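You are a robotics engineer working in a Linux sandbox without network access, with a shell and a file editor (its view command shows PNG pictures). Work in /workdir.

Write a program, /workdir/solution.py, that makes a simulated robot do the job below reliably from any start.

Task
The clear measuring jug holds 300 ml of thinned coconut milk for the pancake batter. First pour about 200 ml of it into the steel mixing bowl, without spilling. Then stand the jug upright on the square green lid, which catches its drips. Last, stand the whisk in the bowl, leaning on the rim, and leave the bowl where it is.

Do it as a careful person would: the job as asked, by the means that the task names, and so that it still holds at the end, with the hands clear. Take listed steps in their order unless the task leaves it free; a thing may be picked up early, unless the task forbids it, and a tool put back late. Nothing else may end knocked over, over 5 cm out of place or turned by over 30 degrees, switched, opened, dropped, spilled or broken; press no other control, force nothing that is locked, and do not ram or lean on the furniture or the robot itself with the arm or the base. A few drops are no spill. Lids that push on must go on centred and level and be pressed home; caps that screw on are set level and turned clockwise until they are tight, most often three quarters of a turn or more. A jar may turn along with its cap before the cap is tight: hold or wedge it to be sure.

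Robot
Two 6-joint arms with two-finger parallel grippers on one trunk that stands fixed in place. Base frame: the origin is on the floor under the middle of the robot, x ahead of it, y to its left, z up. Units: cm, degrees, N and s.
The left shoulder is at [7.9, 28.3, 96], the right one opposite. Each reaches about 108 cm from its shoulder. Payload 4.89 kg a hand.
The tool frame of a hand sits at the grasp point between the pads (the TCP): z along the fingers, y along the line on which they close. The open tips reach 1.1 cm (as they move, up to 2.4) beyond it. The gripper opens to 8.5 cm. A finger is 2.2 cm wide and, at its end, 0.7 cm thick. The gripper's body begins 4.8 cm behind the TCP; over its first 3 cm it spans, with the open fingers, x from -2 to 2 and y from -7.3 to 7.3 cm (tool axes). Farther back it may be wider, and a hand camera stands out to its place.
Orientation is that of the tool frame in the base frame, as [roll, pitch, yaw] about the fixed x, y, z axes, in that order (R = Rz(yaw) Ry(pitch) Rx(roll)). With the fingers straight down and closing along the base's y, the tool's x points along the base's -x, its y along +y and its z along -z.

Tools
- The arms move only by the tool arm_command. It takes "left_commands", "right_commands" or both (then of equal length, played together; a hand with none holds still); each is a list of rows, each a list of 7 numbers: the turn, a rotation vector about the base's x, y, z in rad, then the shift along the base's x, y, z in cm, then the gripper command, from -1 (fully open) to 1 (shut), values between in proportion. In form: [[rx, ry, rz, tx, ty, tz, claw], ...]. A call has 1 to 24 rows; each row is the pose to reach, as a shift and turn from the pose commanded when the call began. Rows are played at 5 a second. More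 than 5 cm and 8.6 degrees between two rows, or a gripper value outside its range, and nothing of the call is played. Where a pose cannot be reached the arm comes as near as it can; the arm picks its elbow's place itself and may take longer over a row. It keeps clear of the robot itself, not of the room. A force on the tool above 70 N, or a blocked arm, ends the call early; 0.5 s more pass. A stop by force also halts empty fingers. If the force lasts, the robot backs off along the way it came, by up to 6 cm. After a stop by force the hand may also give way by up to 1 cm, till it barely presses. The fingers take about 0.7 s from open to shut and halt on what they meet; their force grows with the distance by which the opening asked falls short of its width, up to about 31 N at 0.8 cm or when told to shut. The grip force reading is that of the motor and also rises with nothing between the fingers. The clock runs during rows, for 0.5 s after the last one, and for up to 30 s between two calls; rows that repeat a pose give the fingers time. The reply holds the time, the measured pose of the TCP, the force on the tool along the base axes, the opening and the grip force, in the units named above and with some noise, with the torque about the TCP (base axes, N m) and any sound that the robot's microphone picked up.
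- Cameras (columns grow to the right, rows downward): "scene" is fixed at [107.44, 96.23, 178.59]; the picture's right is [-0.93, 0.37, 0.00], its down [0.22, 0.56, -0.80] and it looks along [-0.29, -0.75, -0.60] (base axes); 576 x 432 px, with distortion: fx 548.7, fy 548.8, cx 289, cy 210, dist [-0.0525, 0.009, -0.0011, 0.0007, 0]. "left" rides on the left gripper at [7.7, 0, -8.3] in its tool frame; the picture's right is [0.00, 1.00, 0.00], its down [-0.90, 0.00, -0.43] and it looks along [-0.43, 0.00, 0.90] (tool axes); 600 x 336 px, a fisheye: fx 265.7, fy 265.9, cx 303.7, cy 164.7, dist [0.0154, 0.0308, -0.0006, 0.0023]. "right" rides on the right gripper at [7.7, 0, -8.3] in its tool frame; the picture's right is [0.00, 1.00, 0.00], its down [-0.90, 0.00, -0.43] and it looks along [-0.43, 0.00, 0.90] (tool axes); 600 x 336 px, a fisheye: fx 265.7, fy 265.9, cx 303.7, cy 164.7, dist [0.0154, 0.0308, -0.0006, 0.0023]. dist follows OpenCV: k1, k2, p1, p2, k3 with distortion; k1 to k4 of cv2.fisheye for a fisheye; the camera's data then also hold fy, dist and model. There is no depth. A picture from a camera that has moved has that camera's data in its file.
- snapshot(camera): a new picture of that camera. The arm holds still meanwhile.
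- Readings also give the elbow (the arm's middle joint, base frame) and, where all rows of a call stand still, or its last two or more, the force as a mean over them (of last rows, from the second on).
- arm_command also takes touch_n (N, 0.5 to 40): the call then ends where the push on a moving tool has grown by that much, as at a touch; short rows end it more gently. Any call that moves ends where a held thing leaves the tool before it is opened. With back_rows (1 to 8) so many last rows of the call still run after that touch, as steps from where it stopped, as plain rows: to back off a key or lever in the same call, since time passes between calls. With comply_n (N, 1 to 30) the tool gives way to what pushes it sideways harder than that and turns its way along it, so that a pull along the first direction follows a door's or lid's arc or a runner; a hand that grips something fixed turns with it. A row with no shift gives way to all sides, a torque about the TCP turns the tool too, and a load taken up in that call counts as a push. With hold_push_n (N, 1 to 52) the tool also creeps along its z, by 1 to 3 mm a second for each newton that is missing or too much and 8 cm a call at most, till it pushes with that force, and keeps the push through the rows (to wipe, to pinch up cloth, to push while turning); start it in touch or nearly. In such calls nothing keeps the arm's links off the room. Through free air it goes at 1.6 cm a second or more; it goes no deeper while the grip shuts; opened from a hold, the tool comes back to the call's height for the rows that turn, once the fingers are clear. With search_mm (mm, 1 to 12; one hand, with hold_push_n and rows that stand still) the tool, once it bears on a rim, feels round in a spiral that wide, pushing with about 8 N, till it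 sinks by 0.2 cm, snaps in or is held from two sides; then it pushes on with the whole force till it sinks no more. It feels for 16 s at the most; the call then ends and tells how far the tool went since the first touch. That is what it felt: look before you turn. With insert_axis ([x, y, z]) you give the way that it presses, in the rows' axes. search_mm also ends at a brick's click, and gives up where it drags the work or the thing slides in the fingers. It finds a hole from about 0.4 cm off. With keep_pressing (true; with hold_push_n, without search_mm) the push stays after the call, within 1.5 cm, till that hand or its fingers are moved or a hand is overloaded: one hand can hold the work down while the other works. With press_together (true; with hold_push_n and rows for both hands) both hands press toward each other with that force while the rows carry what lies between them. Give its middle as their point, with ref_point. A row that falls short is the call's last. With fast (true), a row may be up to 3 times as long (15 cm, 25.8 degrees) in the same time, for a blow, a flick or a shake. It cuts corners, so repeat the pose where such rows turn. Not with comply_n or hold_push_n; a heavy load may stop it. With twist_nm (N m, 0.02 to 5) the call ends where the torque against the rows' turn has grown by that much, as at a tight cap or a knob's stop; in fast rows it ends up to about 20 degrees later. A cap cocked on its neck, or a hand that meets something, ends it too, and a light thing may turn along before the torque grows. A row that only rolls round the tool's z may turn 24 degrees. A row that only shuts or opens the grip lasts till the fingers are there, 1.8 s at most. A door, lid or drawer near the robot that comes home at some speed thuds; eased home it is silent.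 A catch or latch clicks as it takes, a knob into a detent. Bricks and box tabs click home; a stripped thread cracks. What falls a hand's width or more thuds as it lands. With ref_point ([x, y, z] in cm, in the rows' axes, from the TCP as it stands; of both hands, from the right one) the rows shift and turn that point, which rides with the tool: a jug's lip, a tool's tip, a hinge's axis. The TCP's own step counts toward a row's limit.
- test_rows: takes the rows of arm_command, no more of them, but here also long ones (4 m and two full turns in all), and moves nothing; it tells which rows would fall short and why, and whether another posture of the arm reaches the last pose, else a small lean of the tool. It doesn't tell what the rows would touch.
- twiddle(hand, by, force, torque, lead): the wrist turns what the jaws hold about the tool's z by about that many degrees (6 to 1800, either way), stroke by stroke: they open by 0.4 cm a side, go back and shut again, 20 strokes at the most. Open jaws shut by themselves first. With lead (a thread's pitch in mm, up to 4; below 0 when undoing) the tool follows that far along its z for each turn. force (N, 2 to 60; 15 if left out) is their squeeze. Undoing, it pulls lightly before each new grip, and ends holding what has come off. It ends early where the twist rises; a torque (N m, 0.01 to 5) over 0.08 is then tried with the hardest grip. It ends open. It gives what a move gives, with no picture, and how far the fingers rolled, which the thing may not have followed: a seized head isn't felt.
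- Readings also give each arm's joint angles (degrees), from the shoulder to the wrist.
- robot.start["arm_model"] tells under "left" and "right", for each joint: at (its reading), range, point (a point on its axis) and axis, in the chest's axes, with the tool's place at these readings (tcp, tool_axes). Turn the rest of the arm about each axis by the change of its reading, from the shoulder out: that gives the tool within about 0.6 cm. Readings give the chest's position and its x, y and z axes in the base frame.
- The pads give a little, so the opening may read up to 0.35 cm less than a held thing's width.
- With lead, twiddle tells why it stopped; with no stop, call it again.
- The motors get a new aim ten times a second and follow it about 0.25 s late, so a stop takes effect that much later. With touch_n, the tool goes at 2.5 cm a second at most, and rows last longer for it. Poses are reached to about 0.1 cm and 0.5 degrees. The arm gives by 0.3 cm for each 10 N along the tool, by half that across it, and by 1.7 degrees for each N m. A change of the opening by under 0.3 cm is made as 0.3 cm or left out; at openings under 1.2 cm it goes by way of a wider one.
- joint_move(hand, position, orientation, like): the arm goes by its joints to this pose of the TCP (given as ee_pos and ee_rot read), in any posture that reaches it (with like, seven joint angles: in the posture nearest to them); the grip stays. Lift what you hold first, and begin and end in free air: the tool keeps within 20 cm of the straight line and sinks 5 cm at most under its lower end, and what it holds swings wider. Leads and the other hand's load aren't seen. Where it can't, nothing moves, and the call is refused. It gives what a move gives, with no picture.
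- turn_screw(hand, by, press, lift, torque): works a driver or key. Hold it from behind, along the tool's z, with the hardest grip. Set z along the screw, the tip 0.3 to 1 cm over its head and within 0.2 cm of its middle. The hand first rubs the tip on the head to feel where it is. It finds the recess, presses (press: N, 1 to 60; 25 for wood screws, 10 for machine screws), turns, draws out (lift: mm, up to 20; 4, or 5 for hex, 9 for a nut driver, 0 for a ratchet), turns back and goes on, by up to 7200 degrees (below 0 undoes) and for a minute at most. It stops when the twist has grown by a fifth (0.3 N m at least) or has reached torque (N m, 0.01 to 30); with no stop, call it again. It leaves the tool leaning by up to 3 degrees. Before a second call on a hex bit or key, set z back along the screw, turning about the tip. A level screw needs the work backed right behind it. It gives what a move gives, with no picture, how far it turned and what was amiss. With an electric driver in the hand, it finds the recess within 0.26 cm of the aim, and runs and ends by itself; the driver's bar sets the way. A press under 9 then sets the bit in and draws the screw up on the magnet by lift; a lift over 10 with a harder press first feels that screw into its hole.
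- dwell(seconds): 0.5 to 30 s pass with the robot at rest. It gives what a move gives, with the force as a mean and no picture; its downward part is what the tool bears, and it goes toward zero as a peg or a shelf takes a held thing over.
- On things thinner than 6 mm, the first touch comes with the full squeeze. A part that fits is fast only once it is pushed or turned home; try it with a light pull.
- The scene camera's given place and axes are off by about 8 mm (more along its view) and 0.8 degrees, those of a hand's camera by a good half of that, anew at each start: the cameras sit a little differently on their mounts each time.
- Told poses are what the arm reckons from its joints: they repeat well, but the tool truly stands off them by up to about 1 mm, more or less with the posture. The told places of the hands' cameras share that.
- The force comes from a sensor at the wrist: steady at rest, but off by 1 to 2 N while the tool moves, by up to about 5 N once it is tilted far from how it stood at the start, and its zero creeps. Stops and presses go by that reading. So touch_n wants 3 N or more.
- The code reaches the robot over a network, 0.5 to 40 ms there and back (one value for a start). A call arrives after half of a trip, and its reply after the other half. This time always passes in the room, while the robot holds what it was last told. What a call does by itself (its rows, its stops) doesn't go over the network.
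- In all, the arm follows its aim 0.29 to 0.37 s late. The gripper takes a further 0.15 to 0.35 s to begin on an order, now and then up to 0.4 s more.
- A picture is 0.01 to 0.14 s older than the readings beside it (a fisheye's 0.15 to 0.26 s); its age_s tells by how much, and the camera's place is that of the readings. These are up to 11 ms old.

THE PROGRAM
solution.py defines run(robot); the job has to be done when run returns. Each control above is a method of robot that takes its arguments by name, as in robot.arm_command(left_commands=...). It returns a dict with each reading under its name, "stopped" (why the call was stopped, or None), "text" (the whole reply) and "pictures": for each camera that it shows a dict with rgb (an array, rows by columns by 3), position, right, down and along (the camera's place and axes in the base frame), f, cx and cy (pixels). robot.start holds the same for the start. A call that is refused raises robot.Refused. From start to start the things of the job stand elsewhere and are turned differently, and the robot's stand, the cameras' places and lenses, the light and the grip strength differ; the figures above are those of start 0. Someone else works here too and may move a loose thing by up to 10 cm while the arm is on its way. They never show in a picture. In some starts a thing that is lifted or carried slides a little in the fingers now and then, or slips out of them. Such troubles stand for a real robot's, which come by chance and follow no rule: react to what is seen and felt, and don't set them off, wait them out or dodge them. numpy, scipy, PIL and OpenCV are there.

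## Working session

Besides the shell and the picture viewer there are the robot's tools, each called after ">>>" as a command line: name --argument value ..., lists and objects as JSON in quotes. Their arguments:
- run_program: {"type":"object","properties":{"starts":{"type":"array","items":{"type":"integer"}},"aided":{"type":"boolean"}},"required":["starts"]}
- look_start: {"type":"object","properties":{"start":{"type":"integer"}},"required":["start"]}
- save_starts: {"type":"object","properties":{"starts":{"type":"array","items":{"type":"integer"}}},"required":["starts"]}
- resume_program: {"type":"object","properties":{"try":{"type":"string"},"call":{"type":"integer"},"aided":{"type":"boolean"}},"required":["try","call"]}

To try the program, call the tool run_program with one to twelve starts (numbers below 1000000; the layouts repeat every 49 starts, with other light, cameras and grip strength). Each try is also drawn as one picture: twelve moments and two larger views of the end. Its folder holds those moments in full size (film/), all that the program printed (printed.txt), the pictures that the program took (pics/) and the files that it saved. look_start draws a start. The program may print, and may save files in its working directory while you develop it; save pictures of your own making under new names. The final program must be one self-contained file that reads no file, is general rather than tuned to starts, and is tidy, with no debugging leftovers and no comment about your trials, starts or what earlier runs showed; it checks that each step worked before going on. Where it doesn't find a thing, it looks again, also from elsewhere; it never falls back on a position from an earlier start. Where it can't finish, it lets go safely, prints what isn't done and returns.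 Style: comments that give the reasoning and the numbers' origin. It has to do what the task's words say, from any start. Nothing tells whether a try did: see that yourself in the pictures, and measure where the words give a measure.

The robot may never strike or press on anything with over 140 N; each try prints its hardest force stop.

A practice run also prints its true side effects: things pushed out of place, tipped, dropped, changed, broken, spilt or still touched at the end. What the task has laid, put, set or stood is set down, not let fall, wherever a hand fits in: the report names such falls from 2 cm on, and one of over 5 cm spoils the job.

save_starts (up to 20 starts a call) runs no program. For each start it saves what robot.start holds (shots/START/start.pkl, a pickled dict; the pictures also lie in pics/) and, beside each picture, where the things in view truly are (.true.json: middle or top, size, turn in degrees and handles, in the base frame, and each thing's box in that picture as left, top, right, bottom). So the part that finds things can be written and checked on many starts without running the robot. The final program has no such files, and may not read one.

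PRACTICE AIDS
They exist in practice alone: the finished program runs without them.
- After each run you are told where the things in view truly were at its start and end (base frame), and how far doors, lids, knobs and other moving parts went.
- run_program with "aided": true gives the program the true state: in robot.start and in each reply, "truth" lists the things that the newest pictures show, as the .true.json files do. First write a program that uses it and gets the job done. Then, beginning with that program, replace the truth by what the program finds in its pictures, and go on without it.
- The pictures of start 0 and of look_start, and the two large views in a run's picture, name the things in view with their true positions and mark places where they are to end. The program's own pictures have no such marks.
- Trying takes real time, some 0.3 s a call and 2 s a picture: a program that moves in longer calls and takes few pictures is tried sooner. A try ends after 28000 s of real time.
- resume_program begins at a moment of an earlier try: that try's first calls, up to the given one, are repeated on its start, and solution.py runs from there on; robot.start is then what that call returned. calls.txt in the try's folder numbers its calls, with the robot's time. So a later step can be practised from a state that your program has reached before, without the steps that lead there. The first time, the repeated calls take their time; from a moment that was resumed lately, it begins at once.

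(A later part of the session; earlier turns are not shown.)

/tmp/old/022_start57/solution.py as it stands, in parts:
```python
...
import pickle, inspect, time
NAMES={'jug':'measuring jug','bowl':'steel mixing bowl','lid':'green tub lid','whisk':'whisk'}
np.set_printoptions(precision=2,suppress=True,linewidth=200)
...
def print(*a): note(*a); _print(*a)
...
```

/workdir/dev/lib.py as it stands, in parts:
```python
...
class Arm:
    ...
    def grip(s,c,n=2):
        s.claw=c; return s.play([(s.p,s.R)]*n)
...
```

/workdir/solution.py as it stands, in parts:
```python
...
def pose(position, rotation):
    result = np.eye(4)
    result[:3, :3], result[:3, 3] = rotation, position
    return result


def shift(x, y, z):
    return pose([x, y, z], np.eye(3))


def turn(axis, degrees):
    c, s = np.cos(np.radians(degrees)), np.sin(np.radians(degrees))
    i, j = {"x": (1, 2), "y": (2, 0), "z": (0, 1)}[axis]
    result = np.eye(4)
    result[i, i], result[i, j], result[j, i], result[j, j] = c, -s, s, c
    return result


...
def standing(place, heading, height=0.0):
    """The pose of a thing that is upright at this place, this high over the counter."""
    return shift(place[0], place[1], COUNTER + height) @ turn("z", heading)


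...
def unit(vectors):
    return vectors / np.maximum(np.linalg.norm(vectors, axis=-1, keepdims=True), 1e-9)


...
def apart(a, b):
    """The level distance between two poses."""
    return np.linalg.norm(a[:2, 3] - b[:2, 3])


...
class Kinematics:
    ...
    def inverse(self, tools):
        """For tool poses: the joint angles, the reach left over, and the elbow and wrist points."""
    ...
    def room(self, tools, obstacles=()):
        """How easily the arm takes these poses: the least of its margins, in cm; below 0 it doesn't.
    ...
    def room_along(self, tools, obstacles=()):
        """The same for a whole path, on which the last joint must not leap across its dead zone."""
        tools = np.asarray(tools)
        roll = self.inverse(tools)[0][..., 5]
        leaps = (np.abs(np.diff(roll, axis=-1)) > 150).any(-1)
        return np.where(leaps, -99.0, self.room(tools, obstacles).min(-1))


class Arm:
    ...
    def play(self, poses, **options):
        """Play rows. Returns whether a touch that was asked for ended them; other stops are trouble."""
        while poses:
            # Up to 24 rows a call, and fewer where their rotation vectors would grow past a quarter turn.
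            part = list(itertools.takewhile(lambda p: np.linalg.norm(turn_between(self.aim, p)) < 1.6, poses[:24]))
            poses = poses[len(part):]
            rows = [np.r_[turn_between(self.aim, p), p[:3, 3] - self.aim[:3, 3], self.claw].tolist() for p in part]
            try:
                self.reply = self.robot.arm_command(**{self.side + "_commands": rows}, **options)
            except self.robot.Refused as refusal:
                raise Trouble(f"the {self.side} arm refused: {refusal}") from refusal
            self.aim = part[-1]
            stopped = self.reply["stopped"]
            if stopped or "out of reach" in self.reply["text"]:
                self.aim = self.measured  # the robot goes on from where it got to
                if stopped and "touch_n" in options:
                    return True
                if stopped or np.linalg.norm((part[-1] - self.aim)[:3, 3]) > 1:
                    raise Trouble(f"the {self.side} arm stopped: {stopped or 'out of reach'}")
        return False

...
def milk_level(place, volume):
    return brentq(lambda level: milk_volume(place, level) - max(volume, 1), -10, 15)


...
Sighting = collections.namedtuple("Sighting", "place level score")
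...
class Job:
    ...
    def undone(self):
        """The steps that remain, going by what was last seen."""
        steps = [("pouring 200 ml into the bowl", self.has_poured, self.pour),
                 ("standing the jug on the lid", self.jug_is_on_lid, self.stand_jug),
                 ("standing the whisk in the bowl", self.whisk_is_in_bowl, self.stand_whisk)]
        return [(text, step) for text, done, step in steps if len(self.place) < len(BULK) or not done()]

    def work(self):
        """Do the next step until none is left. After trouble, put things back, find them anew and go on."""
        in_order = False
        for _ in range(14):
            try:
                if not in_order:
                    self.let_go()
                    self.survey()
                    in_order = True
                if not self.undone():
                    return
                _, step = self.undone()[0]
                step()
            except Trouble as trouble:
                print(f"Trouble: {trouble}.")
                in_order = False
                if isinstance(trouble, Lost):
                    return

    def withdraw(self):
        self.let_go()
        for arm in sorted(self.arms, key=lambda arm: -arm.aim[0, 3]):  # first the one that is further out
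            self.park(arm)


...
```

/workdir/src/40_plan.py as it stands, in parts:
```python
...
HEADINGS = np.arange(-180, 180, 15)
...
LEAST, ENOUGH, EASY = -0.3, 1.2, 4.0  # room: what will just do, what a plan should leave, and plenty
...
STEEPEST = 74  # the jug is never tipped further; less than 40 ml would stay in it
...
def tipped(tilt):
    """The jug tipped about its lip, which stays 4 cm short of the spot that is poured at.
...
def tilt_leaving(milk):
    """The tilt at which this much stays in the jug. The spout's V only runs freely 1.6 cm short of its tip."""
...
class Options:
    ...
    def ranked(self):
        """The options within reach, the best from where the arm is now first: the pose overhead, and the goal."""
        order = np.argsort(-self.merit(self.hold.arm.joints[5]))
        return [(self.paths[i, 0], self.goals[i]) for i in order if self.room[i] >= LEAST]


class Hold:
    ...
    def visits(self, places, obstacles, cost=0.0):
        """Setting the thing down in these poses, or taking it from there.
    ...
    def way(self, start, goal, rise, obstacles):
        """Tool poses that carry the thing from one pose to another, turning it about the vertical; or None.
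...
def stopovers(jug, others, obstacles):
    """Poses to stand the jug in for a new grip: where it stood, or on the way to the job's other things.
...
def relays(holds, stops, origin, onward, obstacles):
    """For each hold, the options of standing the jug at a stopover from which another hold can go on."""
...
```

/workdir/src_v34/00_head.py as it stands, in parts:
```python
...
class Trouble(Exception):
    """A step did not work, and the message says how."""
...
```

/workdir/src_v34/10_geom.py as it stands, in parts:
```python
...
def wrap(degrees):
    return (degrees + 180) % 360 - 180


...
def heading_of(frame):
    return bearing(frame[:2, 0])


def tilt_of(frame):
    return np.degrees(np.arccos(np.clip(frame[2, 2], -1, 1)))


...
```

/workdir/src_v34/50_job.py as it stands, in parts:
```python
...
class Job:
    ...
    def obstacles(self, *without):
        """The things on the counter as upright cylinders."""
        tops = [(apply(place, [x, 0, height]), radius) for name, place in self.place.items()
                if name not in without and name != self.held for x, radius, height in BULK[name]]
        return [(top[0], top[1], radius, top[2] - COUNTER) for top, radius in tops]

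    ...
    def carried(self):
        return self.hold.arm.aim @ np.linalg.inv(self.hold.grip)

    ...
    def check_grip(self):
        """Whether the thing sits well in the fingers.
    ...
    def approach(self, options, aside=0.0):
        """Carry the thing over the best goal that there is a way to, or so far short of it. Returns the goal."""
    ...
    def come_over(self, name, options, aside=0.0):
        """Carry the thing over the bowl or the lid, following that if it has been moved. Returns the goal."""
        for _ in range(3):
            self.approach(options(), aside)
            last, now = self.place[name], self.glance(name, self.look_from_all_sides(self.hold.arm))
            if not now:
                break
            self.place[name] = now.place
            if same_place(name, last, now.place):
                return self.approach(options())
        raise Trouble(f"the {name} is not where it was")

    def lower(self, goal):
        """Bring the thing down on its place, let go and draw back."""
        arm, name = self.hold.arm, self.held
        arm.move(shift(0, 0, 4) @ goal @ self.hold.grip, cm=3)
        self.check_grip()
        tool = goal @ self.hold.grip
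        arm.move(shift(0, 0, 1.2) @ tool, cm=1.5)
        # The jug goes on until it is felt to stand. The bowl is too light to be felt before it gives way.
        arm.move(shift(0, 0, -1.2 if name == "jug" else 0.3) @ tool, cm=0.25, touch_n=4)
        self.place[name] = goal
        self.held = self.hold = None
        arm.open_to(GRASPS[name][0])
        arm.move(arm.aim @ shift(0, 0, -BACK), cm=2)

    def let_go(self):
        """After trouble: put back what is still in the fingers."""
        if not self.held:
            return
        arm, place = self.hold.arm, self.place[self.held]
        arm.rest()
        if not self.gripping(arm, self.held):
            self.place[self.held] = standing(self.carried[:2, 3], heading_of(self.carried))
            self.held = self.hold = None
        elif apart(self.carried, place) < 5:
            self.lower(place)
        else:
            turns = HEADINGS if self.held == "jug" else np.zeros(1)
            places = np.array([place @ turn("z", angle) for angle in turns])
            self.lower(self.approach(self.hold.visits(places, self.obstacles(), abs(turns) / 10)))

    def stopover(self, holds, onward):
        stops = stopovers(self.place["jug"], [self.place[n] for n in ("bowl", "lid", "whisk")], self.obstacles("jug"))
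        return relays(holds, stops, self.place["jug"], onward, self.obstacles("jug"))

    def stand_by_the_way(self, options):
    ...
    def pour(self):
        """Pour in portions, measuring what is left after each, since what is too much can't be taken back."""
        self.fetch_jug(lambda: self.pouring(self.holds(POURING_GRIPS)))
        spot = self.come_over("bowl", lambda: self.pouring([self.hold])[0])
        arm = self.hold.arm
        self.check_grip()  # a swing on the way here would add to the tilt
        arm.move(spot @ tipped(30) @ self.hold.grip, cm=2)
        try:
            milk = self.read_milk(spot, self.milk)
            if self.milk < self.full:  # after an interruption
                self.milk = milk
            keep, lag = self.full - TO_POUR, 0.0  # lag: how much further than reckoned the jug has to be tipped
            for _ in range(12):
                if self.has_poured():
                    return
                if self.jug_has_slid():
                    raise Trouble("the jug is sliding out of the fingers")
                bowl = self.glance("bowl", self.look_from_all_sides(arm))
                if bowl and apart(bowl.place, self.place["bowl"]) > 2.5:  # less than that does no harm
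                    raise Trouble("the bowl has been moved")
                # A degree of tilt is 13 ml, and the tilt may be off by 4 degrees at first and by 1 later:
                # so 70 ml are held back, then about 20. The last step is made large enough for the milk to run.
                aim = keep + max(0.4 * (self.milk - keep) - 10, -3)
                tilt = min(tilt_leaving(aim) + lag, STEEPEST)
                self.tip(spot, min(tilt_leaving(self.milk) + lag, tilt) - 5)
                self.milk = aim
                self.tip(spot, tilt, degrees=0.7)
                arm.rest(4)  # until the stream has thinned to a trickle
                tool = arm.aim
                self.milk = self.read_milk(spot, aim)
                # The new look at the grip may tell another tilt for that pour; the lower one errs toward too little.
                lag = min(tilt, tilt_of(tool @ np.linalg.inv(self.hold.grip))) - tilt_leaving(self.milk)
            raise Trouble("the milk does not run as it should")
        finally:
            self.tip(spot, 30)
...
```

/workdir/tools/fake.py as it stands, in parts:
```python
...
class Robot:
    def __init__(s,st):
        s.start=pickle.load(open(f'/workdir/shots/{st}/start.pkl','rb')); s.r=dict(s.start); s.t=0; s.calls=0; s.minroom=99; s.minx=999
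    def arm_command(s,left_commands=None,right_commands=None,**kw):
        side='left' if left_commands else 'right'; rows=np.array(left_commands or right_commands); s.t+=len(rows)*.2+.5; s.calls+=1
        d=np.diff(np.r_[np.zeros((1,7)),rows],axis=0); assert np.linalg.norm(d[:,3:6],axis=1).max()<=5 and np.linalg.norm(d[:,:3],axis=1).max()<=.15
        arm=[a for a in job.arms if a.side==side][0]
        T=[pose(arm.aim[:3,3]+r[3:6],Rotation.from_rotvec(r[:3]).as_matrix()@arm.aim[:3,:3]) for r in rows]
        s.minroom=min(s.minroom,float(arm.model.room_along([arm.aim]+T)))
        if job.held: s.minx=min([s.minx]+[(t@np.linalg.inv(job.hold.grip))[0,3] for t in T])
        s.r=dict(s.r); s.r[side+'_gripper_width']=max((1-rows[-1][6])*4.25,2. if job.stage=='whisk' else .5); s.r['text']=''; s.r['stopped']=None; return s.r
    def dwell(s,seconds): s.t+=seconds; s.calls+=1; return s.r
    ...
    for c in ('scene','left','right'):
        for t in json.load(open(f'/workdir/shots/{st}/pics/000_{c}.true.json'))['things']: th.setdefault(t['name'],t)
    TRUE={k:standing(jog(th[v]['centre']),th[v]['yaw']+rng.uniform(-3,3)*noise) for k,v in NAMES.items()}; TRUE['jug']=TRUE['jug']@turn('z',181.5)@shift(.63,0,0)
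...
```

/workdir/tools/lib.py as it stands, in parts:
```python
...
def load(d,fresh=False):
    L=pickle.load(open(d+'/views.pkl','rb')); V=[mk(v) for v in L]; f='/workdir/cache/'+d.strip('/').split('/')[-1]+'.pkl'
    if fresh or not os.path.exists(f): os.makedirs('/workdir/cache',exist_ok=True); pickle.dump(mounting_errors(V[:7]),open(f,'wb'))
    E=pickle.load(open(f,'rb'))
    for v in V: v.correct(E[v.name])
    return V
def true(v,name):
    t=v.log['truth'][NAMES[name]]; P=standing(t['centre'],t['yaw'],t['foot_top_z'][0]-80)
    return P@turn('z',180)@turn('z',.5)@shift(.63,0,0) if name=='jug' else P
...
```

View /workdir/v/t149.png

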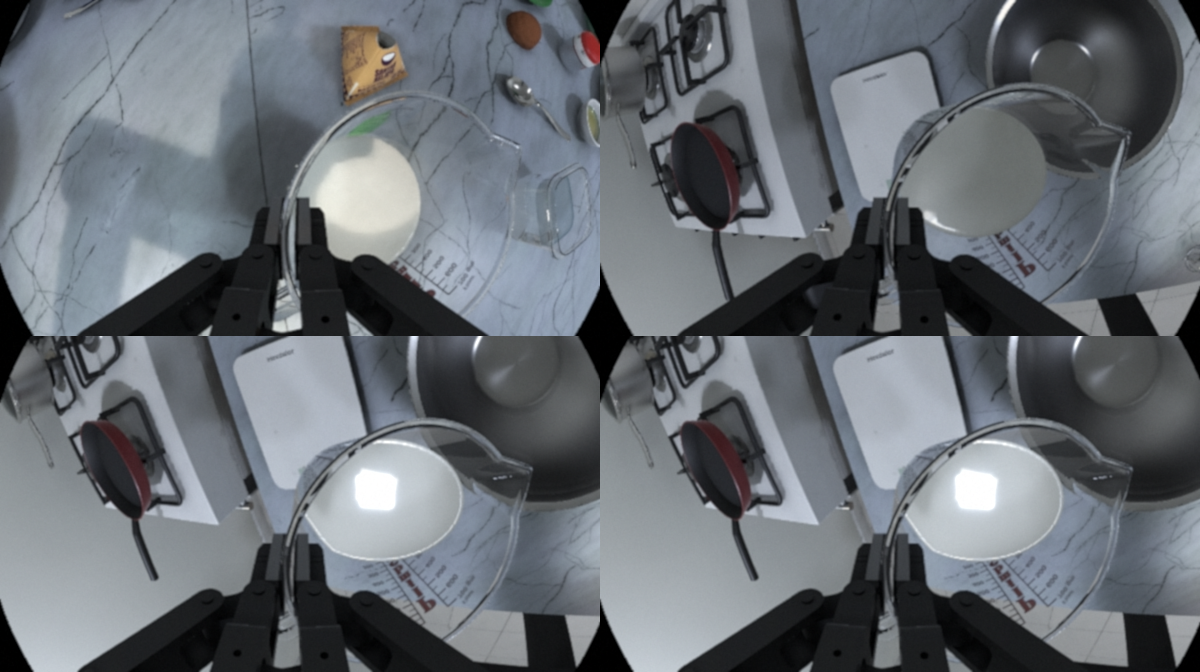

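View /workdir/runs/038_start77624/film.png

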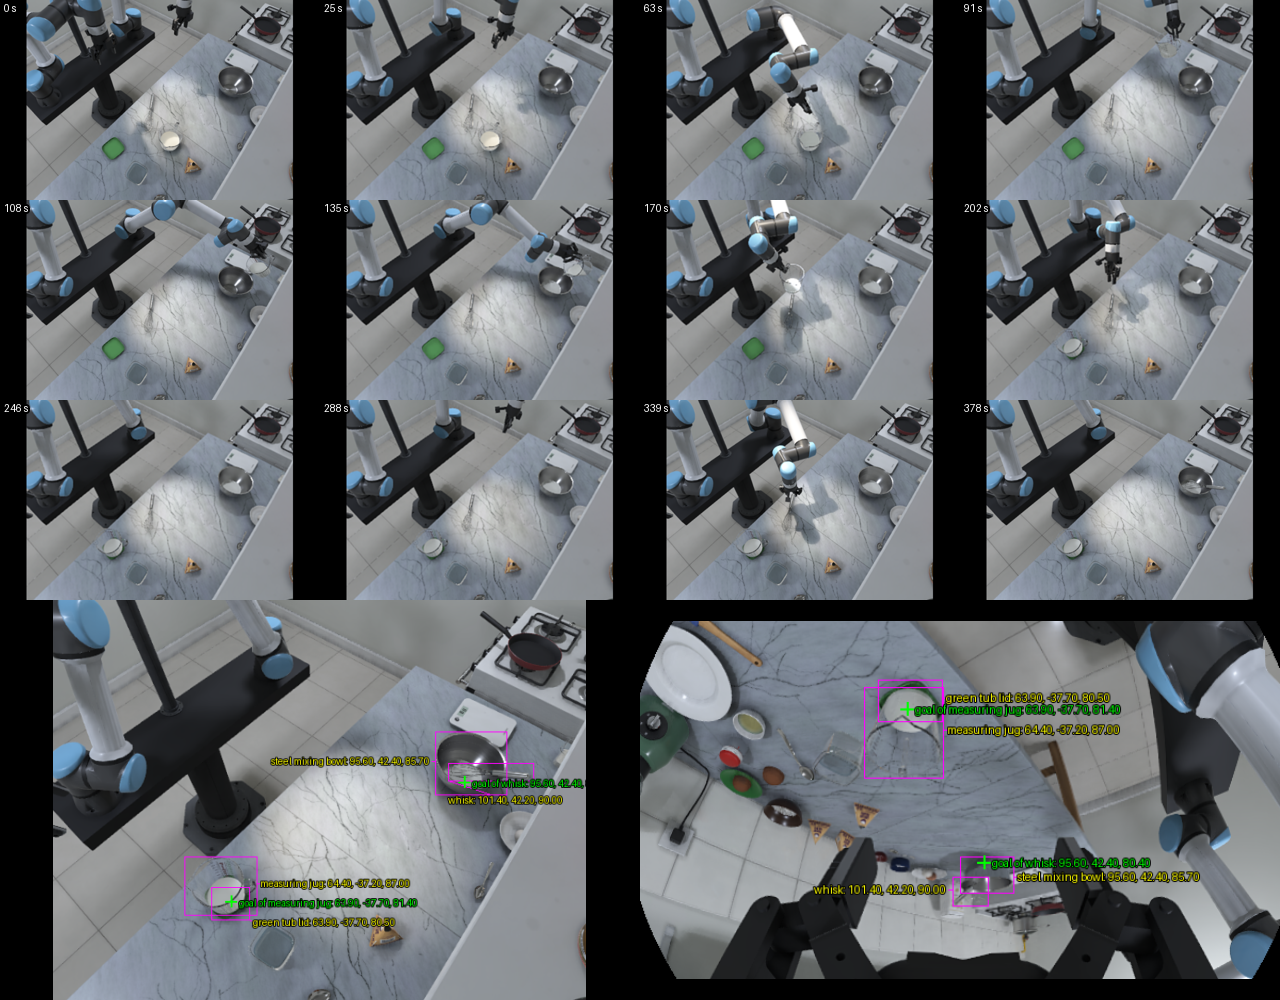

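View /workdir/runs/038_start247471/film.png

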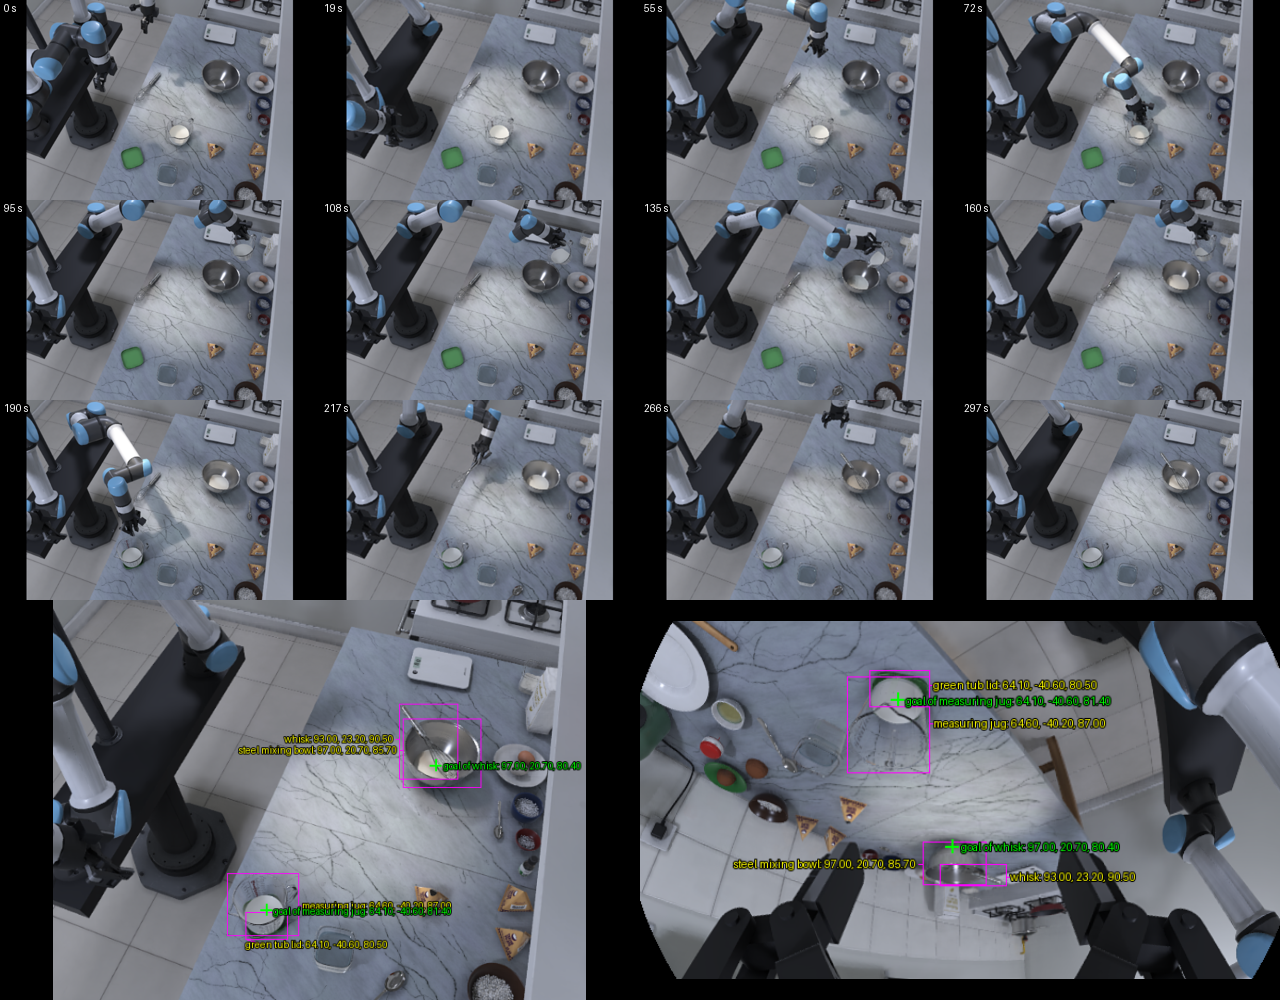

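View /workdir/runs/038_start513465/film.png

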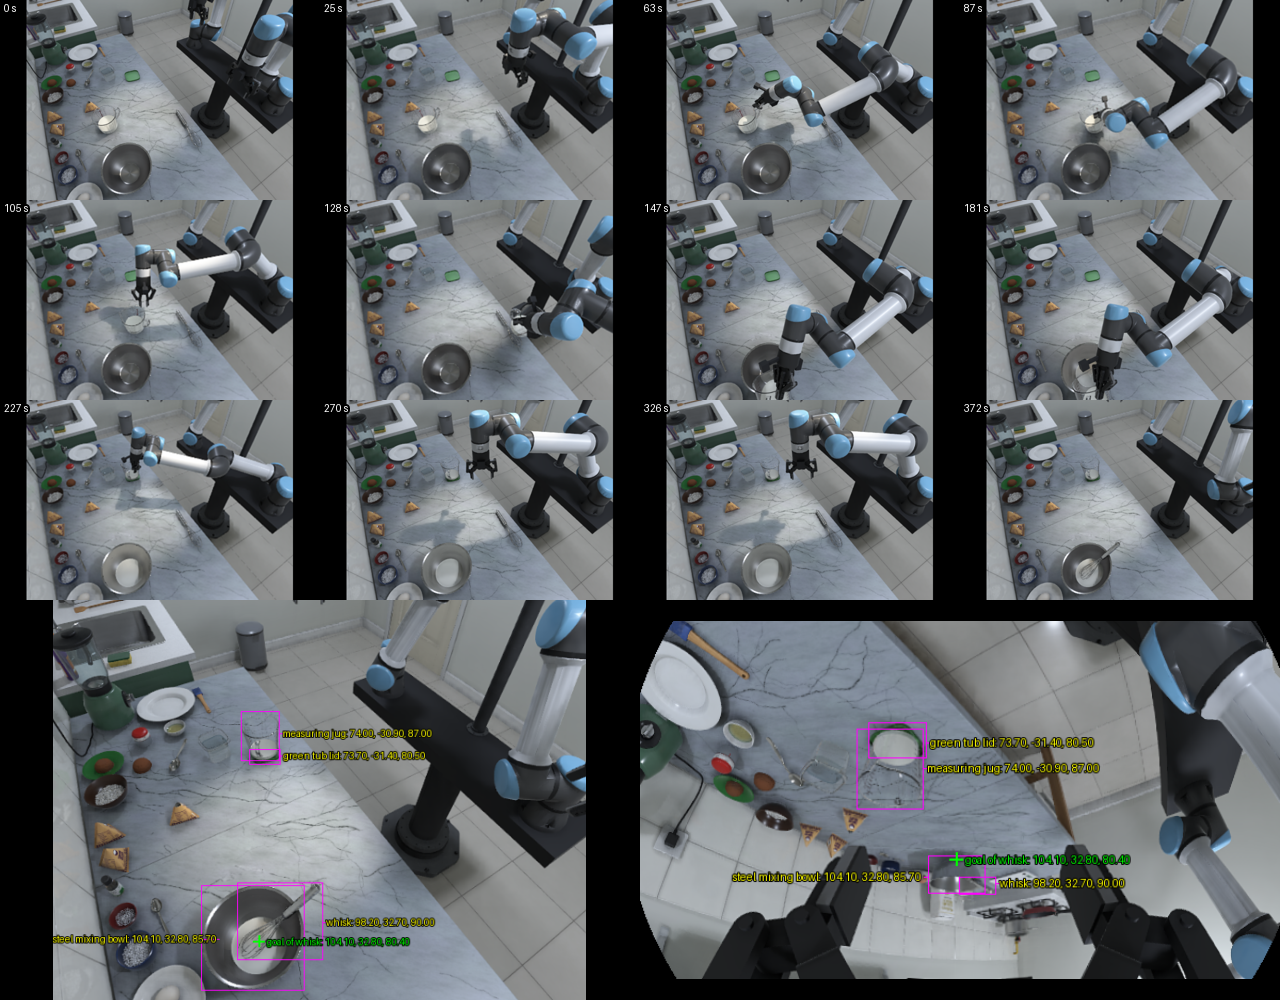

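```bash
cd /workdir && cp -r src src_v35 && cp solution.py solution_v35.py && cat > tools/fake2.py <<'E'
"""dry run with a jug that swings and slides in the fingers, and arms that run out of reach: fake2.py SRC SEED CHANCE [layouts]"""
import sys,json,pickle,time,traceback,io,contextlib,glob
exec(''.join(open(f).read() for f in sorted(glob.glob(sys.argv[1]+'/*.py'))))
NAMES={'jug':'measuring jug','bowl':'steel mixing bowl','lid':'green tub lid','whisk':'whisk'}
class Robot:
    Refused=KeyError
    def __init__(s,st):
        s.start=pickle.load(open(f'/workdir/shots/{st}/start.pkl','rb')); s.r=dict(s.start); s.t=0; s.minroom=99; s.short=0
    def arm_command(s,left_commands=None,right_commands=None,**kw):
        side='left' if left_commands else 'right'; rows=np.array(left_commands or right_commands); s.t+=len(rows)*.2+.5
        d=np.diff(np.r_[np.zeros((1,7)),rows],axis=0); assert np.linalg.norm(d[:,3:6],axis=1).max()<=5 and np.linalg.norm(d[:,:3],axis=1).max()<=.15
        arm=[a for a in job.arms if a.side==side][0]
        T=np.array([pose(arm.aim[:3,3]+r[3:6],Rotation.from_rotvec(r[:3]).as_matrix()@arm.aim[:3,:3]) for r in rows])
        s.minroom=min(s.minroom,float(arm.model.room_along([arm.aim]+list(T))))
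        _,reach,pts=arm.model.inverse(T); end=T[-1].copy()
        if reach[-1]<0: end[:3,3]+=reach[-1]*unit(pts[-1,1]-arm.model.base)
        s.r=dict(s.r); s.r[side+'_gripper_width']=max((1-rows[-1][6])*4.25,2. if job.stage=='whisk' else .5); s.r['stopped']=None
        s.r['text']='out of reach' if reach.min()<-.3 else ''; s.short+=reach.min()<-.3
        s.r[side+'_ee_pos']=end[:3,3]; s.r[side+'_ee_rot']=Rotation.from_matrix(end[:3,:3]).as_euler('xyz',degrees=True)
        if job.held=='jug' and SW['left']>0 and rng.random()<chance:
            SW['left']-=1; SW['swing']=np.clip(SW['swing']+SW['sign']*rng.uniform(5,14),-22,22); SW['slide']+=rng.uniform(0,1.2)
        return s.r
    def dwell(s,seconds): s.t+=seconds; return s.r
facing=lambda v,s:s.place; shows_in_most=lambda *a:True
class Eyes:
    def __init__(s,robot): s.errors=1
    def view(s,*a): return None
    def see(s,kind,views,guess,milk,tool=None):
        if tool is not None: milk=job.milk; guess=tool@turn('y',SW['swing'])@np.linalg.inv(job.first_grip)@shift(0,0,-SW['slide'])
        return Sighting(guess,milk_level(guess,milk),1.)
    def guesses(s,name,views,milk,near=None): return [job.place.get(name,TRUE[name])]
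chance=float(sys.argv[3]); _take=Job.take; _lower=Job.lower
def take(s,name,t):
    global o; s.stage=name; SW.update(swing=0,slide=0,sign=rng.choice([-1,1])); o+=f' | {name} {np.degrees(np.arcsin(t.hold.grip[2,0])):.0f}{t.hold.arm.side[0].upper()} {t.room[0]:.1f}'; return _take(s,name,t)
def lower(s,goal,*a):
    global o; o+=f' ->{apart(goal,s.place[s.held]):.0f}cm'+(f" sw{SW['swing']:.0f}" if s.held=='jug' else ''); return _lower(s,goal,*a)
Job.take=take; Job.lower=lower
for st in ([int(x) for x in sys.argv[4:]] or range(49)):
    rng=np.random.default_rng([int(sys.argv[2]),st]); th={}; SW={'left':4}
    for c in ('scene','left','right'):
        for t in json.load(open(f'/workdir/shots/{st}/pics/000_{c}.true.json'))['things']: th.setdefault(t['name'],t)
    TRUE={k:standing(th[v]['centre'][:2],th[v]['yaw']) for k,v in NAMES.items()}; TRUE['jug']=TRUE['jug']@turn('z',181.5)@shift(.63,0,0)
    robot=Robot(st); job=Job(robot); job.stage=''; o=''; out=io.StringIO()
    with contextlib.redirect_stdout(out):
        job.work()
        try: job.withdraw()
        except Trouble as e: print('Trouble:',e)
    tr=collections.Counter(l[9:].replace('the ','')[:42] for l in out.getvalue().splitlines())
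    print(f"{st:2d} {'HELD' if job.held else 'FAIL' if job.undone() else 'ok'} {robot.t:.0f}s room {robot.minroom:.1f} short {robot.short}"+o,dict(tr) or '',flush=True)
E
export OMP_NUM_THREADS=1; (timeout 570 python tools/fake2.py src_v35 1 0.2 > /tmp/g35.txt 2>&1 & timeout 570 python tools/fake2.py src_v34 1 0.2 > /tmp/g34.txt 2>&1; wait); for f in /tmp/g34.txt /tmp/g35.txt; do echo $f; wc -l < $f; grep -v ' ok .*short 0' $f | cut -c1-260; done
```

```text
/tmp/g34.txt
49
 0 ok 183s room -1.7 short 1 | jug 20R 5.6 ->5cm sw-14 | jug 24L 3.9 ->26cm sw22 | whisk -10L 4.3 ->44cm 
 1 ok 229s room -2.5 short 1 | jug 36L 4.0 ->0cm sw22 | jug 36L 4.0 ->32cm sw-12 | whisk -40L 3.6 ->36cm {'left arm stopped: out of reach.': 1}
12 ok 251s room -2.1 short 2 | jug 20R 5.6 ->0cm sw7 | jug 36L 0.6 ->0cm sw22 | jug 20R 4.8 ->36cm sw0 | whisk 10L 5.0 ->44cm {'left arm stopped: out of reach.': 1}
16 ok 211s room -1.7 short 1 | jug 24L 1.4 ->0cm sw22 | jug 20R 5.1 ->46cm sw0 | whisk -10L 4.5 ->39cm {'left arm stopped: out of reach.': 1}
21 ok 171s room -1.7 short 1 | jug 36L 4.7 ->28cm sw22 | whisk 40L 3.7 ->39cm 
27 ok 250s room -3.3 short 1 | jug 20R 6.1 ->16cm sw14 | jug 36L 3.1 ->0cm sw22 | jug 20R 4.3 ->32cm sw0 | whisk -40L 2.2 ->30cm {'left arm stopped: out of reach.': 1}
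32 ok 158s room -1.7 short 1 | jug 36L 3.1 ->23cm sw22 | whisk -10L 5.3 ->50cm 
41 ok 229s room -3.2 short 1 | jug 24L 3.2 ->60cm sw22 ->0cm sw22 | jug 20R 6.2 ->60cm sw-6 | whisk 10L 4.5 ->40cm {'left arm stopped: out of reach.': 1}
/tmp/g35.txt
49
 0 ok 183s room -1.7 short 1 | jug 20R 5.6 ->5cm sw-14 | jug 24L 3.9 ->26cm sw22 | whisk -10L 4.3 ->44cm 
 1 ok 228s room -3.0 short 1 | jug 29L 2.6 ->0cm sw22 | jug 29L 2.6 ->32cm sw-12 | whisk -40L 3.6 ->36cm {'left arm stopped: out of reach.': 1}
12 ok 251s room -2.1 short 2 | jug 20R 5.6 ->0cm sw7 | jug 36L 0.6 ->0cm sw22 | jug 20R 4.8 ->36cm sw0 | whisk 10L 5.0 ->44cm {'left arm stopped: out of reach.': 1}
16 ok 211s room -1.7 short 1 | jug 24L 1.4 ->0cm sw22 | jug 20R 5.1 ->46cm sw0 | whisk -10L 4.5 ->39cm {'left arm stopped: out of reach.': 1}
21 ok 203s room -1.7 short 2 | jug 29L 2.9 ->5cm sw22 | jug 20R 4.8 ->28cm sw0 | whisk 40L 3.7 ->39cm 
27 ok 268s room -4.7 short 2 | jug 20R 6.1 ->16cm sw14 | jug 29L 2.6 ->0cm sw22 | jug 20R 9.3 ->20cm sw0 | whisk -40L 2.2 ->30cm {'left arm stopped: out of reach.': 1}
32 HELD 90s room -3.8 short 2 | jug 29L 1.4 {'left arm stopped: out of reach.': 1, 'left arm cannot take jug there.': 13, 'left arm cannot take jug there': 1}
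35 ok 243s room -2.2 short 3 | jug 20L 2.9 ->5cm sw-12 | jug 29L 4.2 ->0cm sw16 | jug 20L 4.6 ->29cm sw0 | whisk 52L 4.8 ->25cm {'left arm stopped: out of reach.': 2}
36 ok 314s room -1.7 short 3 | jug 20R 4.4 ->16cm sw0 | jug 29L 0.6 ->0cm sw22 | jug 20R 4.9 ->5cm sw0 | jug 29L 0.6 ->32cm sw0 | whisk -10L 6.3 ->32cm {'jug is sliding out of fingers.': 1}
41 ok 229s room -1.7 short 1 | jug 29L 4.7 ->60cm sw22 ->0cm sw22 | jug 20R 6.2 ->60cm sw-6 | whisk 10L 4.5 ->40cm {'left arm stopped: out of reach.': 1}
```

```bash
cd /workdir && python - <<'E'
p='src/50_job.py'; s=open(p).read()
def sub(old,new):
    global s
    assert s.count(old)==1,old; s=s.replace(old,new)
sub('''        for _ in range(3):
            self.approach(options(), aside)
            last, now''','''        for _ in range(3):
            self.approach(options(), aside)
            self.check_grip()  # if the thing has swung on the way, the hand needs other poses from here on
            last, now''')
sub('''        self.check_grip()  # a swing on the way here would add to the tilt
''','')
sub('''    def lower(self, goal):''','''    def reaches(self, goal):
        """Whether the arm can bring the thing into this pose, as it now sits in the fingers."""
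        return self.hold.arm.model.room(goal @ self.hold.grip) > LEAST

    def lower(self, goal):''')
sub('''        """After trouble: put back what is still in the fingers."""''',
'''        """After trouble: put back what is still in the fingers.

        A jug that has swung in them may no longer reach its own place; then the nearest free one will do.
        """''')
sub('''        elif apart(self.carried, place) < 5:
            self.lower(place)
        else:
            turns = HEADINGS if self.held == "jug" else np.zeros(1)
            places = np.array([place @ turn("z", angle) for angle in turns])
            self.lower(self.approach(self.hold.visits(places, self.obstacles(), abs(turns) / 10)))

    def stopover(self, holds, onward):
        stops = stopovers(self.place["jug"], [self.place[n] for n in ("bowl", "lid", "whisk")], self.obstacles("jug"))
        return relays(holds, stops, self.place["jug"], onward, self.obstacles("jug"))
''','''        elif apart(self.carried, place) < 5 and self.reaches(place):
            self.lower(place)
        else:
            places = np.array([place, *self.stops()] if self.held == "jug" else [place])
            cost = [apart(other, place) / 5 + abs(wrap(heading_of(other) - heading_of(place))) / 10 for other in places]
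            self.lower(self.approach(self.hold.visits(places, self.obstacles(), np.array(cost))))

    def stops(self):
        return stopovers(self.place["jug"], [self.place[n] for n in ("bowl", "lid", "whisk")], self.obstacles("jug"))

    def stopover(self, holds, onward):
        return relays(holds, self.stops(), self.place["jug"], onward, self.obstacles("jug"))
''')
sub('''                tilt = min(tilt_leaving(aim) + lag, STEEPEST)
''','''                tilt = min(tilt_leaving(aim) + lag, STEEPEST)
                if not self.reaches(spot @ tipped(tilt)):
                    raise Trouble("the jug has swung in the fingers and can't be tipped that far")
''')
open(p,'w').write(s)
E
awk 'length>120' src/*.py; export OMP_NUM_THREADS=1; (timeout 570 python tools/fake2.py src 1 0.2 > /tmp/g1.txt 2>&1 & timeout 570 python tools/fake2.py src 2 0.45 > /tmp/g2.txt 2>&1; wait); for f in /tmp/g1.txt /tmp/g2.txt; do echo $f; wc -l < $f; grep -v ' ok .*short 0[^{]*$' $f | cut -c1-300; done
```

```text
/tmp/g1.txt
49
 0 ok 184s room -1.7 short 1 | jug 20R 5.6 ->5cm sw-14 | jug 24L 3.9 ->26cm sw22 | whisk -10L 4.3 ->44cm 
 1 ok 227s room 1.6 short 0 | jug 29L 2.6 ->5cm sw21 | jug 24L 1.6 ->34cm sw-12 | whisk -40L 3.6 ->36cm {'left arm cannot take jug there.': 1}
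 2 ok 257s room 2.5 short 0 | jug 20R 4.7 ->16cm sw0 | jug 24L 4.9 ->0cm sw-22 | jug 24L 4.9 ->27cm sw0 | whisk 10L 4.5 ->29cm {'jug is sliding out of fingers.': 1}
 7 ok 213s room 0.2 short 0 | jug 29L 4.2 ->0cm sw22 | jug 29L 4.2 ->52cm sw-9 | whisk 10L 2.7 ->49cm {"jug has swung in fingers and can't be tipp": 1}
 8 ok 270s room 0.2 short 0 | jug 24L 2.1 ->0cm sw-22 | jug 24L 2.1 ->32cm sw10 | whisk 40L 6.0 ->56cm {'jug is sliding out of fingers.': 1}
11 ok 280s room 1.0 short 0 | jug 20R 8.4 ->10cm sw0 | jug 29L 3.4 ->0cm sw-22 | jug 20L 7.5 ->5cm sw0 | jug 29L 3.9 ->24cm sw0 | whisk -10L 1.0 ->34cm {'jug is sliding out of fingers.': 1}
14 ok 256s room 3.8 short 0 | jug 20R 6.0 ->16cm sw0 | jug 24L 5.4 ->0cm sw22 | jug 24L 5.4 ->20cm sw10 | whisk 10L 4.5 ->19cm {'jug is sliding out of fingers.': 1}
15 ok 242s room 0.6 short 0 | jug 20L 3.9 ->10cm sw0 | jug 24L 3.5 ->10cm sw22 | jug 24L 3.5 ->45cm sw-9 | whisk 10L 4.5 ->41cm {'jug is sliding out of fingers.': 1}
19 ok 279s room 0.8 short 0 | jug 12L 2.5 ->0cm sw-22 | jug 12L 2.5 ->0cm sw-21 | jug 12L 2.5 ->36cm sw0 | whisk -10L 6.1 ->28cm {"jug has swung in fingers and can't be tipp": 2}
23 ok 254s room 1.6 short 0 | jug 29L 3.0 ->0cm sw-22 | jug 29L 3.0 ->44cm sw0 | whisk -10L 4.7 ->44cm {'jug is sliding out of fingers.': 1}
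24 ok 226s room -0.2 short 0 | jug 29L 3.3 ->5cm sw-22 | jug 29L 3.3 ->38cm sw0 | whisk -10L 6.5 ->47cm {'jug is sliding out of fingers.': 1}
27 ok 259s room -1.8 short 1 | jug 20R 6.1 ->16cm sw14 | jug 29L 2.6 ->5cm sw22 | jug 20R 6.0 ->23cm sw0 | whisk -40L 2.2 ->30cm {'left arm stopped: out of reach.': 1}
32 ok 238s room -0.6 short 0 | jug 29L 1.4 ->16cm sw22 | jug 24L 2.7 ->20cm sw-22 | whisk -10L 5.3 ->50cm {"jug has swung in fingers and can't be tipp": 1}
35 ok 236s room -2.2 short 1 | jug 20L 2.9 ->5cm sw-12 | jug 29L 4.2 ->5cm sw16 | jug 20L 6.0 ->27cm sw0 | whisk 52L 4.8 ->25cm {'left arm stopped: out of reach.': 1}
36 ok 298s room 0.6 short 0 | jug 20R 4.4 ->16cm sw0 | jug 29L 0.6 ->10cm sw22 | jug 20R 8.4 ->0cm sw0 | jug 29L 0.6 ->36cm sw0 | whisk -10L 6.3 ->32cm {'left arm cannot take jug there.': 1}
37 ok 208s room 1.9 short 0 | jug 24L 2.6 ->0cm sw-22 | jug 24L 2.6 ->21cm sw0 | whisk -10L 6.7 ->47cm {"jug has swung in fingers and can't be tipp": 1}
39 ok 208s room 1.4 short 0 | jug 24L 5.7 ->0cm sw22 | jug 24L 5.7 ->26cm sw0 | whisk 10L 2.6 ->36cm {'jug is sliding out of fingers.': 1}
40 ok 214s room 1.8 short 0 | jug 29L 4.3 ->5cm sw22 | jug 24L 3.8 ->22cm sw0 | whisk 10L 2.9 ->39cm {'jug is sliding out of fingers.': 1}
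41 ok 233s room 2.1 short 0 | jug 29L 4.7 ->5cm sw22 | jug 20R 8.9 ->58cm sw-6 | whisk 10L 4.5 ->40cm {'left arm cannot take jug there.': 1}
45 ok 226s room 0.5 short 0 | jug 24L 4.9 ->0cm sw-22 | jug 24L 4.9 ->33cm sw0 | whisk 10L 2.2 ->34cm {'jug is sliding out of fingers.': 1}
/tmp/g2.txt
49
 0 ok 184s room -1.7 short 1 | jug 20R 5.6 ->5cm sw12 | jug 24L 3.9 ->26cm sw-20 | whisk -10L 4.3 ->44cm 
 3 ok 228s room -1.7 short 0 | jug 29L 3.2 ->5cm sw22 | jug 24L 4.6 ->19cm sw0 | whisk -10L 5.1 ->36cm {'jug is sliding out of fingers.': 1}
 4 ok 210s room 3.4 short 0 | jug 24L 4.4 ->0cm sw22 | jug 24L 4.4 ->39cm sw0 | whisk 10L 4.5 ->32cm {'jug is sliding out of fingers.': 1}
 5 HELD 115s room -1.7 short 0 | jug 20R 4.8 ->5cm sw0 | jug 29L 0.8 {'jug is sliding out of fingers.': 1, 'left arm cannot take jug there.': 13, 'left arm cannot take jug there': 1}
 7 ok 229s room -1.7 short 1 | jug 29L 4.2 ->5cm sw22 | jug 24L 3.2 ->53cm sw0 | whisk 10L 2.7 ->49cm {'left arm stopped: out of reach.': 1}
 8 ok 269s room 0.5 short 0 | jug 24L 2.1 ->10cm sw22 | jug 24L 3.8 ->39cm sw0 | whisk 40L 6.0 ->56cm {'jug is sliding out of fingers.': 1}
 9 ok 230s room 1.2 short 0 | jug 29L 1.4 ->10cm sw22 | jug 29L 4.9 ->37cm sw0 | whisk 10L 4.5 ->43cm {'jug is sliding out of fingers.': 1}
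10 ok 217s room 1.4 short 0 | jug 24L 1.4 ->16cm sw22 | jug 24L 2.8 ->26cm sw0 | whisk 10L 6.6 ->29cm {'jug is sliding out of fingers.': 1}
12 ok 299s room -0.1 short 0 | jug 20R 5.6 ->0cm sw9 | jug 36L 0.6 ->5cm sw21 | jug 20R 4.7 ->0cm sw0 | jug 36L 0.7 ->33cm sw0 | whisk 10L 5.0 ->44cm {"jug has swung in fingers and can't be tipp": 1}
16 ok 215s room 1.4 short 0 | jug 24L 1.4 ->5cm sw-18 | jug 24L 4.0 ->51cm sw0 | whisk -10L 4.5 ->39cm {"jug has swung in fingers and can't be tipp": 1}
17 ok 222s room -0.0 short 0 | jug 12L 2.5 ->0cm sw-22 | jug 12L 2.5 ->28cm sw0 | whisk -10L 7.7 ->31cm {'jug is sliding out of fingers.': 1}
18 ok 223s room 2.6 short 0 | jug 29L 3.0 ->5cm sw-22 | jug 29L 4.5 ->29cm sw0 | whisk -10L 6.1 ->51cm {'jug is sliding out of fingers.': 1}
19 ok 265s room 0.9 short 0 | jug 12L 2.5 ->0cm sw20 | jug 12L 2.5 ->0cm sw22 | jug 12L 2.5 ->36cm sw0 | whisk -10L 6.1 ->28cm {'left arm cannot take jug there.': 2}
21 ok 237s room 0.9 short 0 | jug 29L 2.9 ->0cm sw-22 | jug 36L 1.6 ->28cm sw0 | whisk 40L 3.7 ->39cm {'jug is sliding out of fingers.': 1}
23 ok 250s room -1.7 short 0 | jug 29L 3.0 ->10cm sw22 | jug 29L 1.5 ->36cm sw0 | whisk -10L 4.7 ->44cm {"jug has swung in fingers and can't be tipp": 1}
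24 ok 218s room 1.6 short 0 | jug 29L 3.3 ->0cm sw22 | jug 29L 3.3 ->37cm sw0 | whisk -10L 6.5 ->47cm {'left arm cannot take jug there.': 1}
25 ok 208s room 1.8 short 0 | jug 24L 5.5 ->0cm sw22 | jug 24L 5.5 ->24cm sw0 | whisk 10L 5.1 ->44cm {'jug is sliding out of fingers.': 1}
26 ok 232s room 1.9 short 0 | jug 29L 3.9 ->0cm sw-22 | jug 29L 3.9 ->35cm sw0 | whisk 10L 8.6 ->52cm {'jug is sliding out of fingers.': 1}
28 ok 224s room 2.5 short 0 | jug 24L 3.1 ->0cm sw-22 | jug 24L 3.1 ->29cm sw0 | whisk 10L 6.6 ->35cm {'jug is sliding out of fingers.': 1}
32 ok 231s room 1.4 short 0 | jug 29L 1.4 ->16cm sw22 | jug 24L 2.7 ->20cm sw0 | whisk -10L 5.3 ->50cm {'left arm cannot take jug there.': 1}
33 ok 210s room 2.7 short 0 | jug 29L 7.7 ->0cm sw-22 | jug 29L 7.7 ->36cm sw0 | whisk 10L 3.7 ->29cm {'jug is sliding out of fingers.': 1}
34 ok 204s room 4.0 short 0 | jug 24L 8.0 ->0cm sw-22 | jug 24L 8.0 ->32cm sw0 | whisk 10L 5.1 ->29cm {'jug is sliding out of fingers.': 1}
37 ok 208s room 1.3 short 0 | jug 24L 2.6 ->0cm sw22 | jug 24L 2.6 ->21cm sw0 | whisk -10L 6.7 ->47cm {'jug is sliding out of fingers.': 1}
39 ok 208s room -0.0 short 0 | jug 24L 5.7 ->0cm sw22 | jug 24L 5.7 ->26cm sw0 | whisk 10L 2.6 ->36cm {'jug is sliding out of fingers.': 1}
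40 ok 214s room 1.8 short 0 | jug 29L 4.3 ->5cm sw22 | jug 24L 3.8 ->22cm sw0 | whisk 10L 2.9 ->39cm {'jug is sliding out of fingers.': 1}
41 ok 224s room 0.1 short 0 | jug 29L 4.7 ->5cm sw22 | jug 29L 4.7 ->58cm sw0 | whisk 10L 4.5 ->40cm {"jug has swung in fingers and can't be tipp": 1}
43 ok 261s room -2.6 short 1 | jug 48L 2.3 ->16cm sw-13 | jug 29L 2.1 ->0cm sw18 | jug 20R 2.3 ->44cm sw0 | whisk -40L 0.2 ->33cm {'left arm stopped: out of reach.': 1}
44 ok 209s room 4.2 short 0 | jug 24L 7.9 ->0cm sw-22 | jug 24L 7.9 ->30cm sw0 | whisk 10L 8.6 ->30cm {'jug is sliding out of fingers.': 1}
45 ok 225s room 0.5 short 0 | jug 24L 4.9 ->0cm sw-22 | jug 24L 4.9 ->33cm sw0 | whisk 10L 2.2 ->34cm {'jug is sliding out of fingers.': 1}
46 ok 250s room -3.5 short 1 | jug 20R 8.6 ->0cm sw-17 | jug 20R 8.4 ->0cm sw0 | jug 29R 0.5 ->37cm sw0 | whisk 10L 6.8 ->29cm {'right arm stopped: out of reach.': 1}
48 ok 210s room 3.3 short 0 | jug 24L 4.0 ->0cm sw-22 | jug 24L 4.0 ->44cm sw0 | whisk 10L 4.5 ->41cm {'jug is sliding out of fingers.': 1}
```

```bash
cd /workdir && cat > tools/dbg5.py <<'E'
import sys
sys.argv=['x']+sys.argv[1:]
exec(open('/workdir/tools/fake2.py').read())
np.set_printoptions(precision=1,suppress=True,linewidth=200)
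h=job.hold; m=h.arm.model; place=job.place['jug']; print(SW,'carried',job.carried[:3,3],heading_of(job.carried),tilt_of(job.carried),'joints',h.arm.joints,'room',m.room(h.arm.aim,job.obstacles()),'limits',m.limits.tolist())
places=np.array([place,*job.stops()]); cost=np.array([apart(o,place)/5+abs(wrap(heading_of(o)-heading_of(place)))/10 for o in places])
op=h.visits(places,job.obstacles(),cost); R=op.ranked(); print(len(places),len(R),'place',place[:2,3],heading_of(place))
for i,(ov,g) in enumerate(R):
    w=h.way(job.carried,ov,0,job.obstacles())
    if i<45 or w: print(i,g[:2,3],round(heading_of(g)),m.inverse(ov@h.grip)[0],round(float(m.room(ov@h.grip,job.obstacles())),1),bool(w))
    if w and i>45: break
E
OMP_NUM_THREADS=1 timeout 500 python tools/dbg5.py src 2 0.45 5 | cut -c1-250
```

```text
 5 HELD 115s room -1.7 short 0 | jug 20R 4.8 ->5cm sw0 | jug 29L 0.8 {'jug is sliding out of fingers.': 1, 'left arm cannot take jug there.': 13, 'left arm cannot take jug there': 1}
{'left': 0, 'swing': np.float64(20.340170325842465), 'slide': 2.120753595827555, 'sign': np.int64(1)} carried [80.8  3.5 98.2] 75.00000000000001 30.00000000000003 joints [  11.    58.     9.1   70.9   69.  -155.4] room -0.34522563590755906 limits [[-
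49 0 place [ 91.4 -10.4] -14.999999999999998
```

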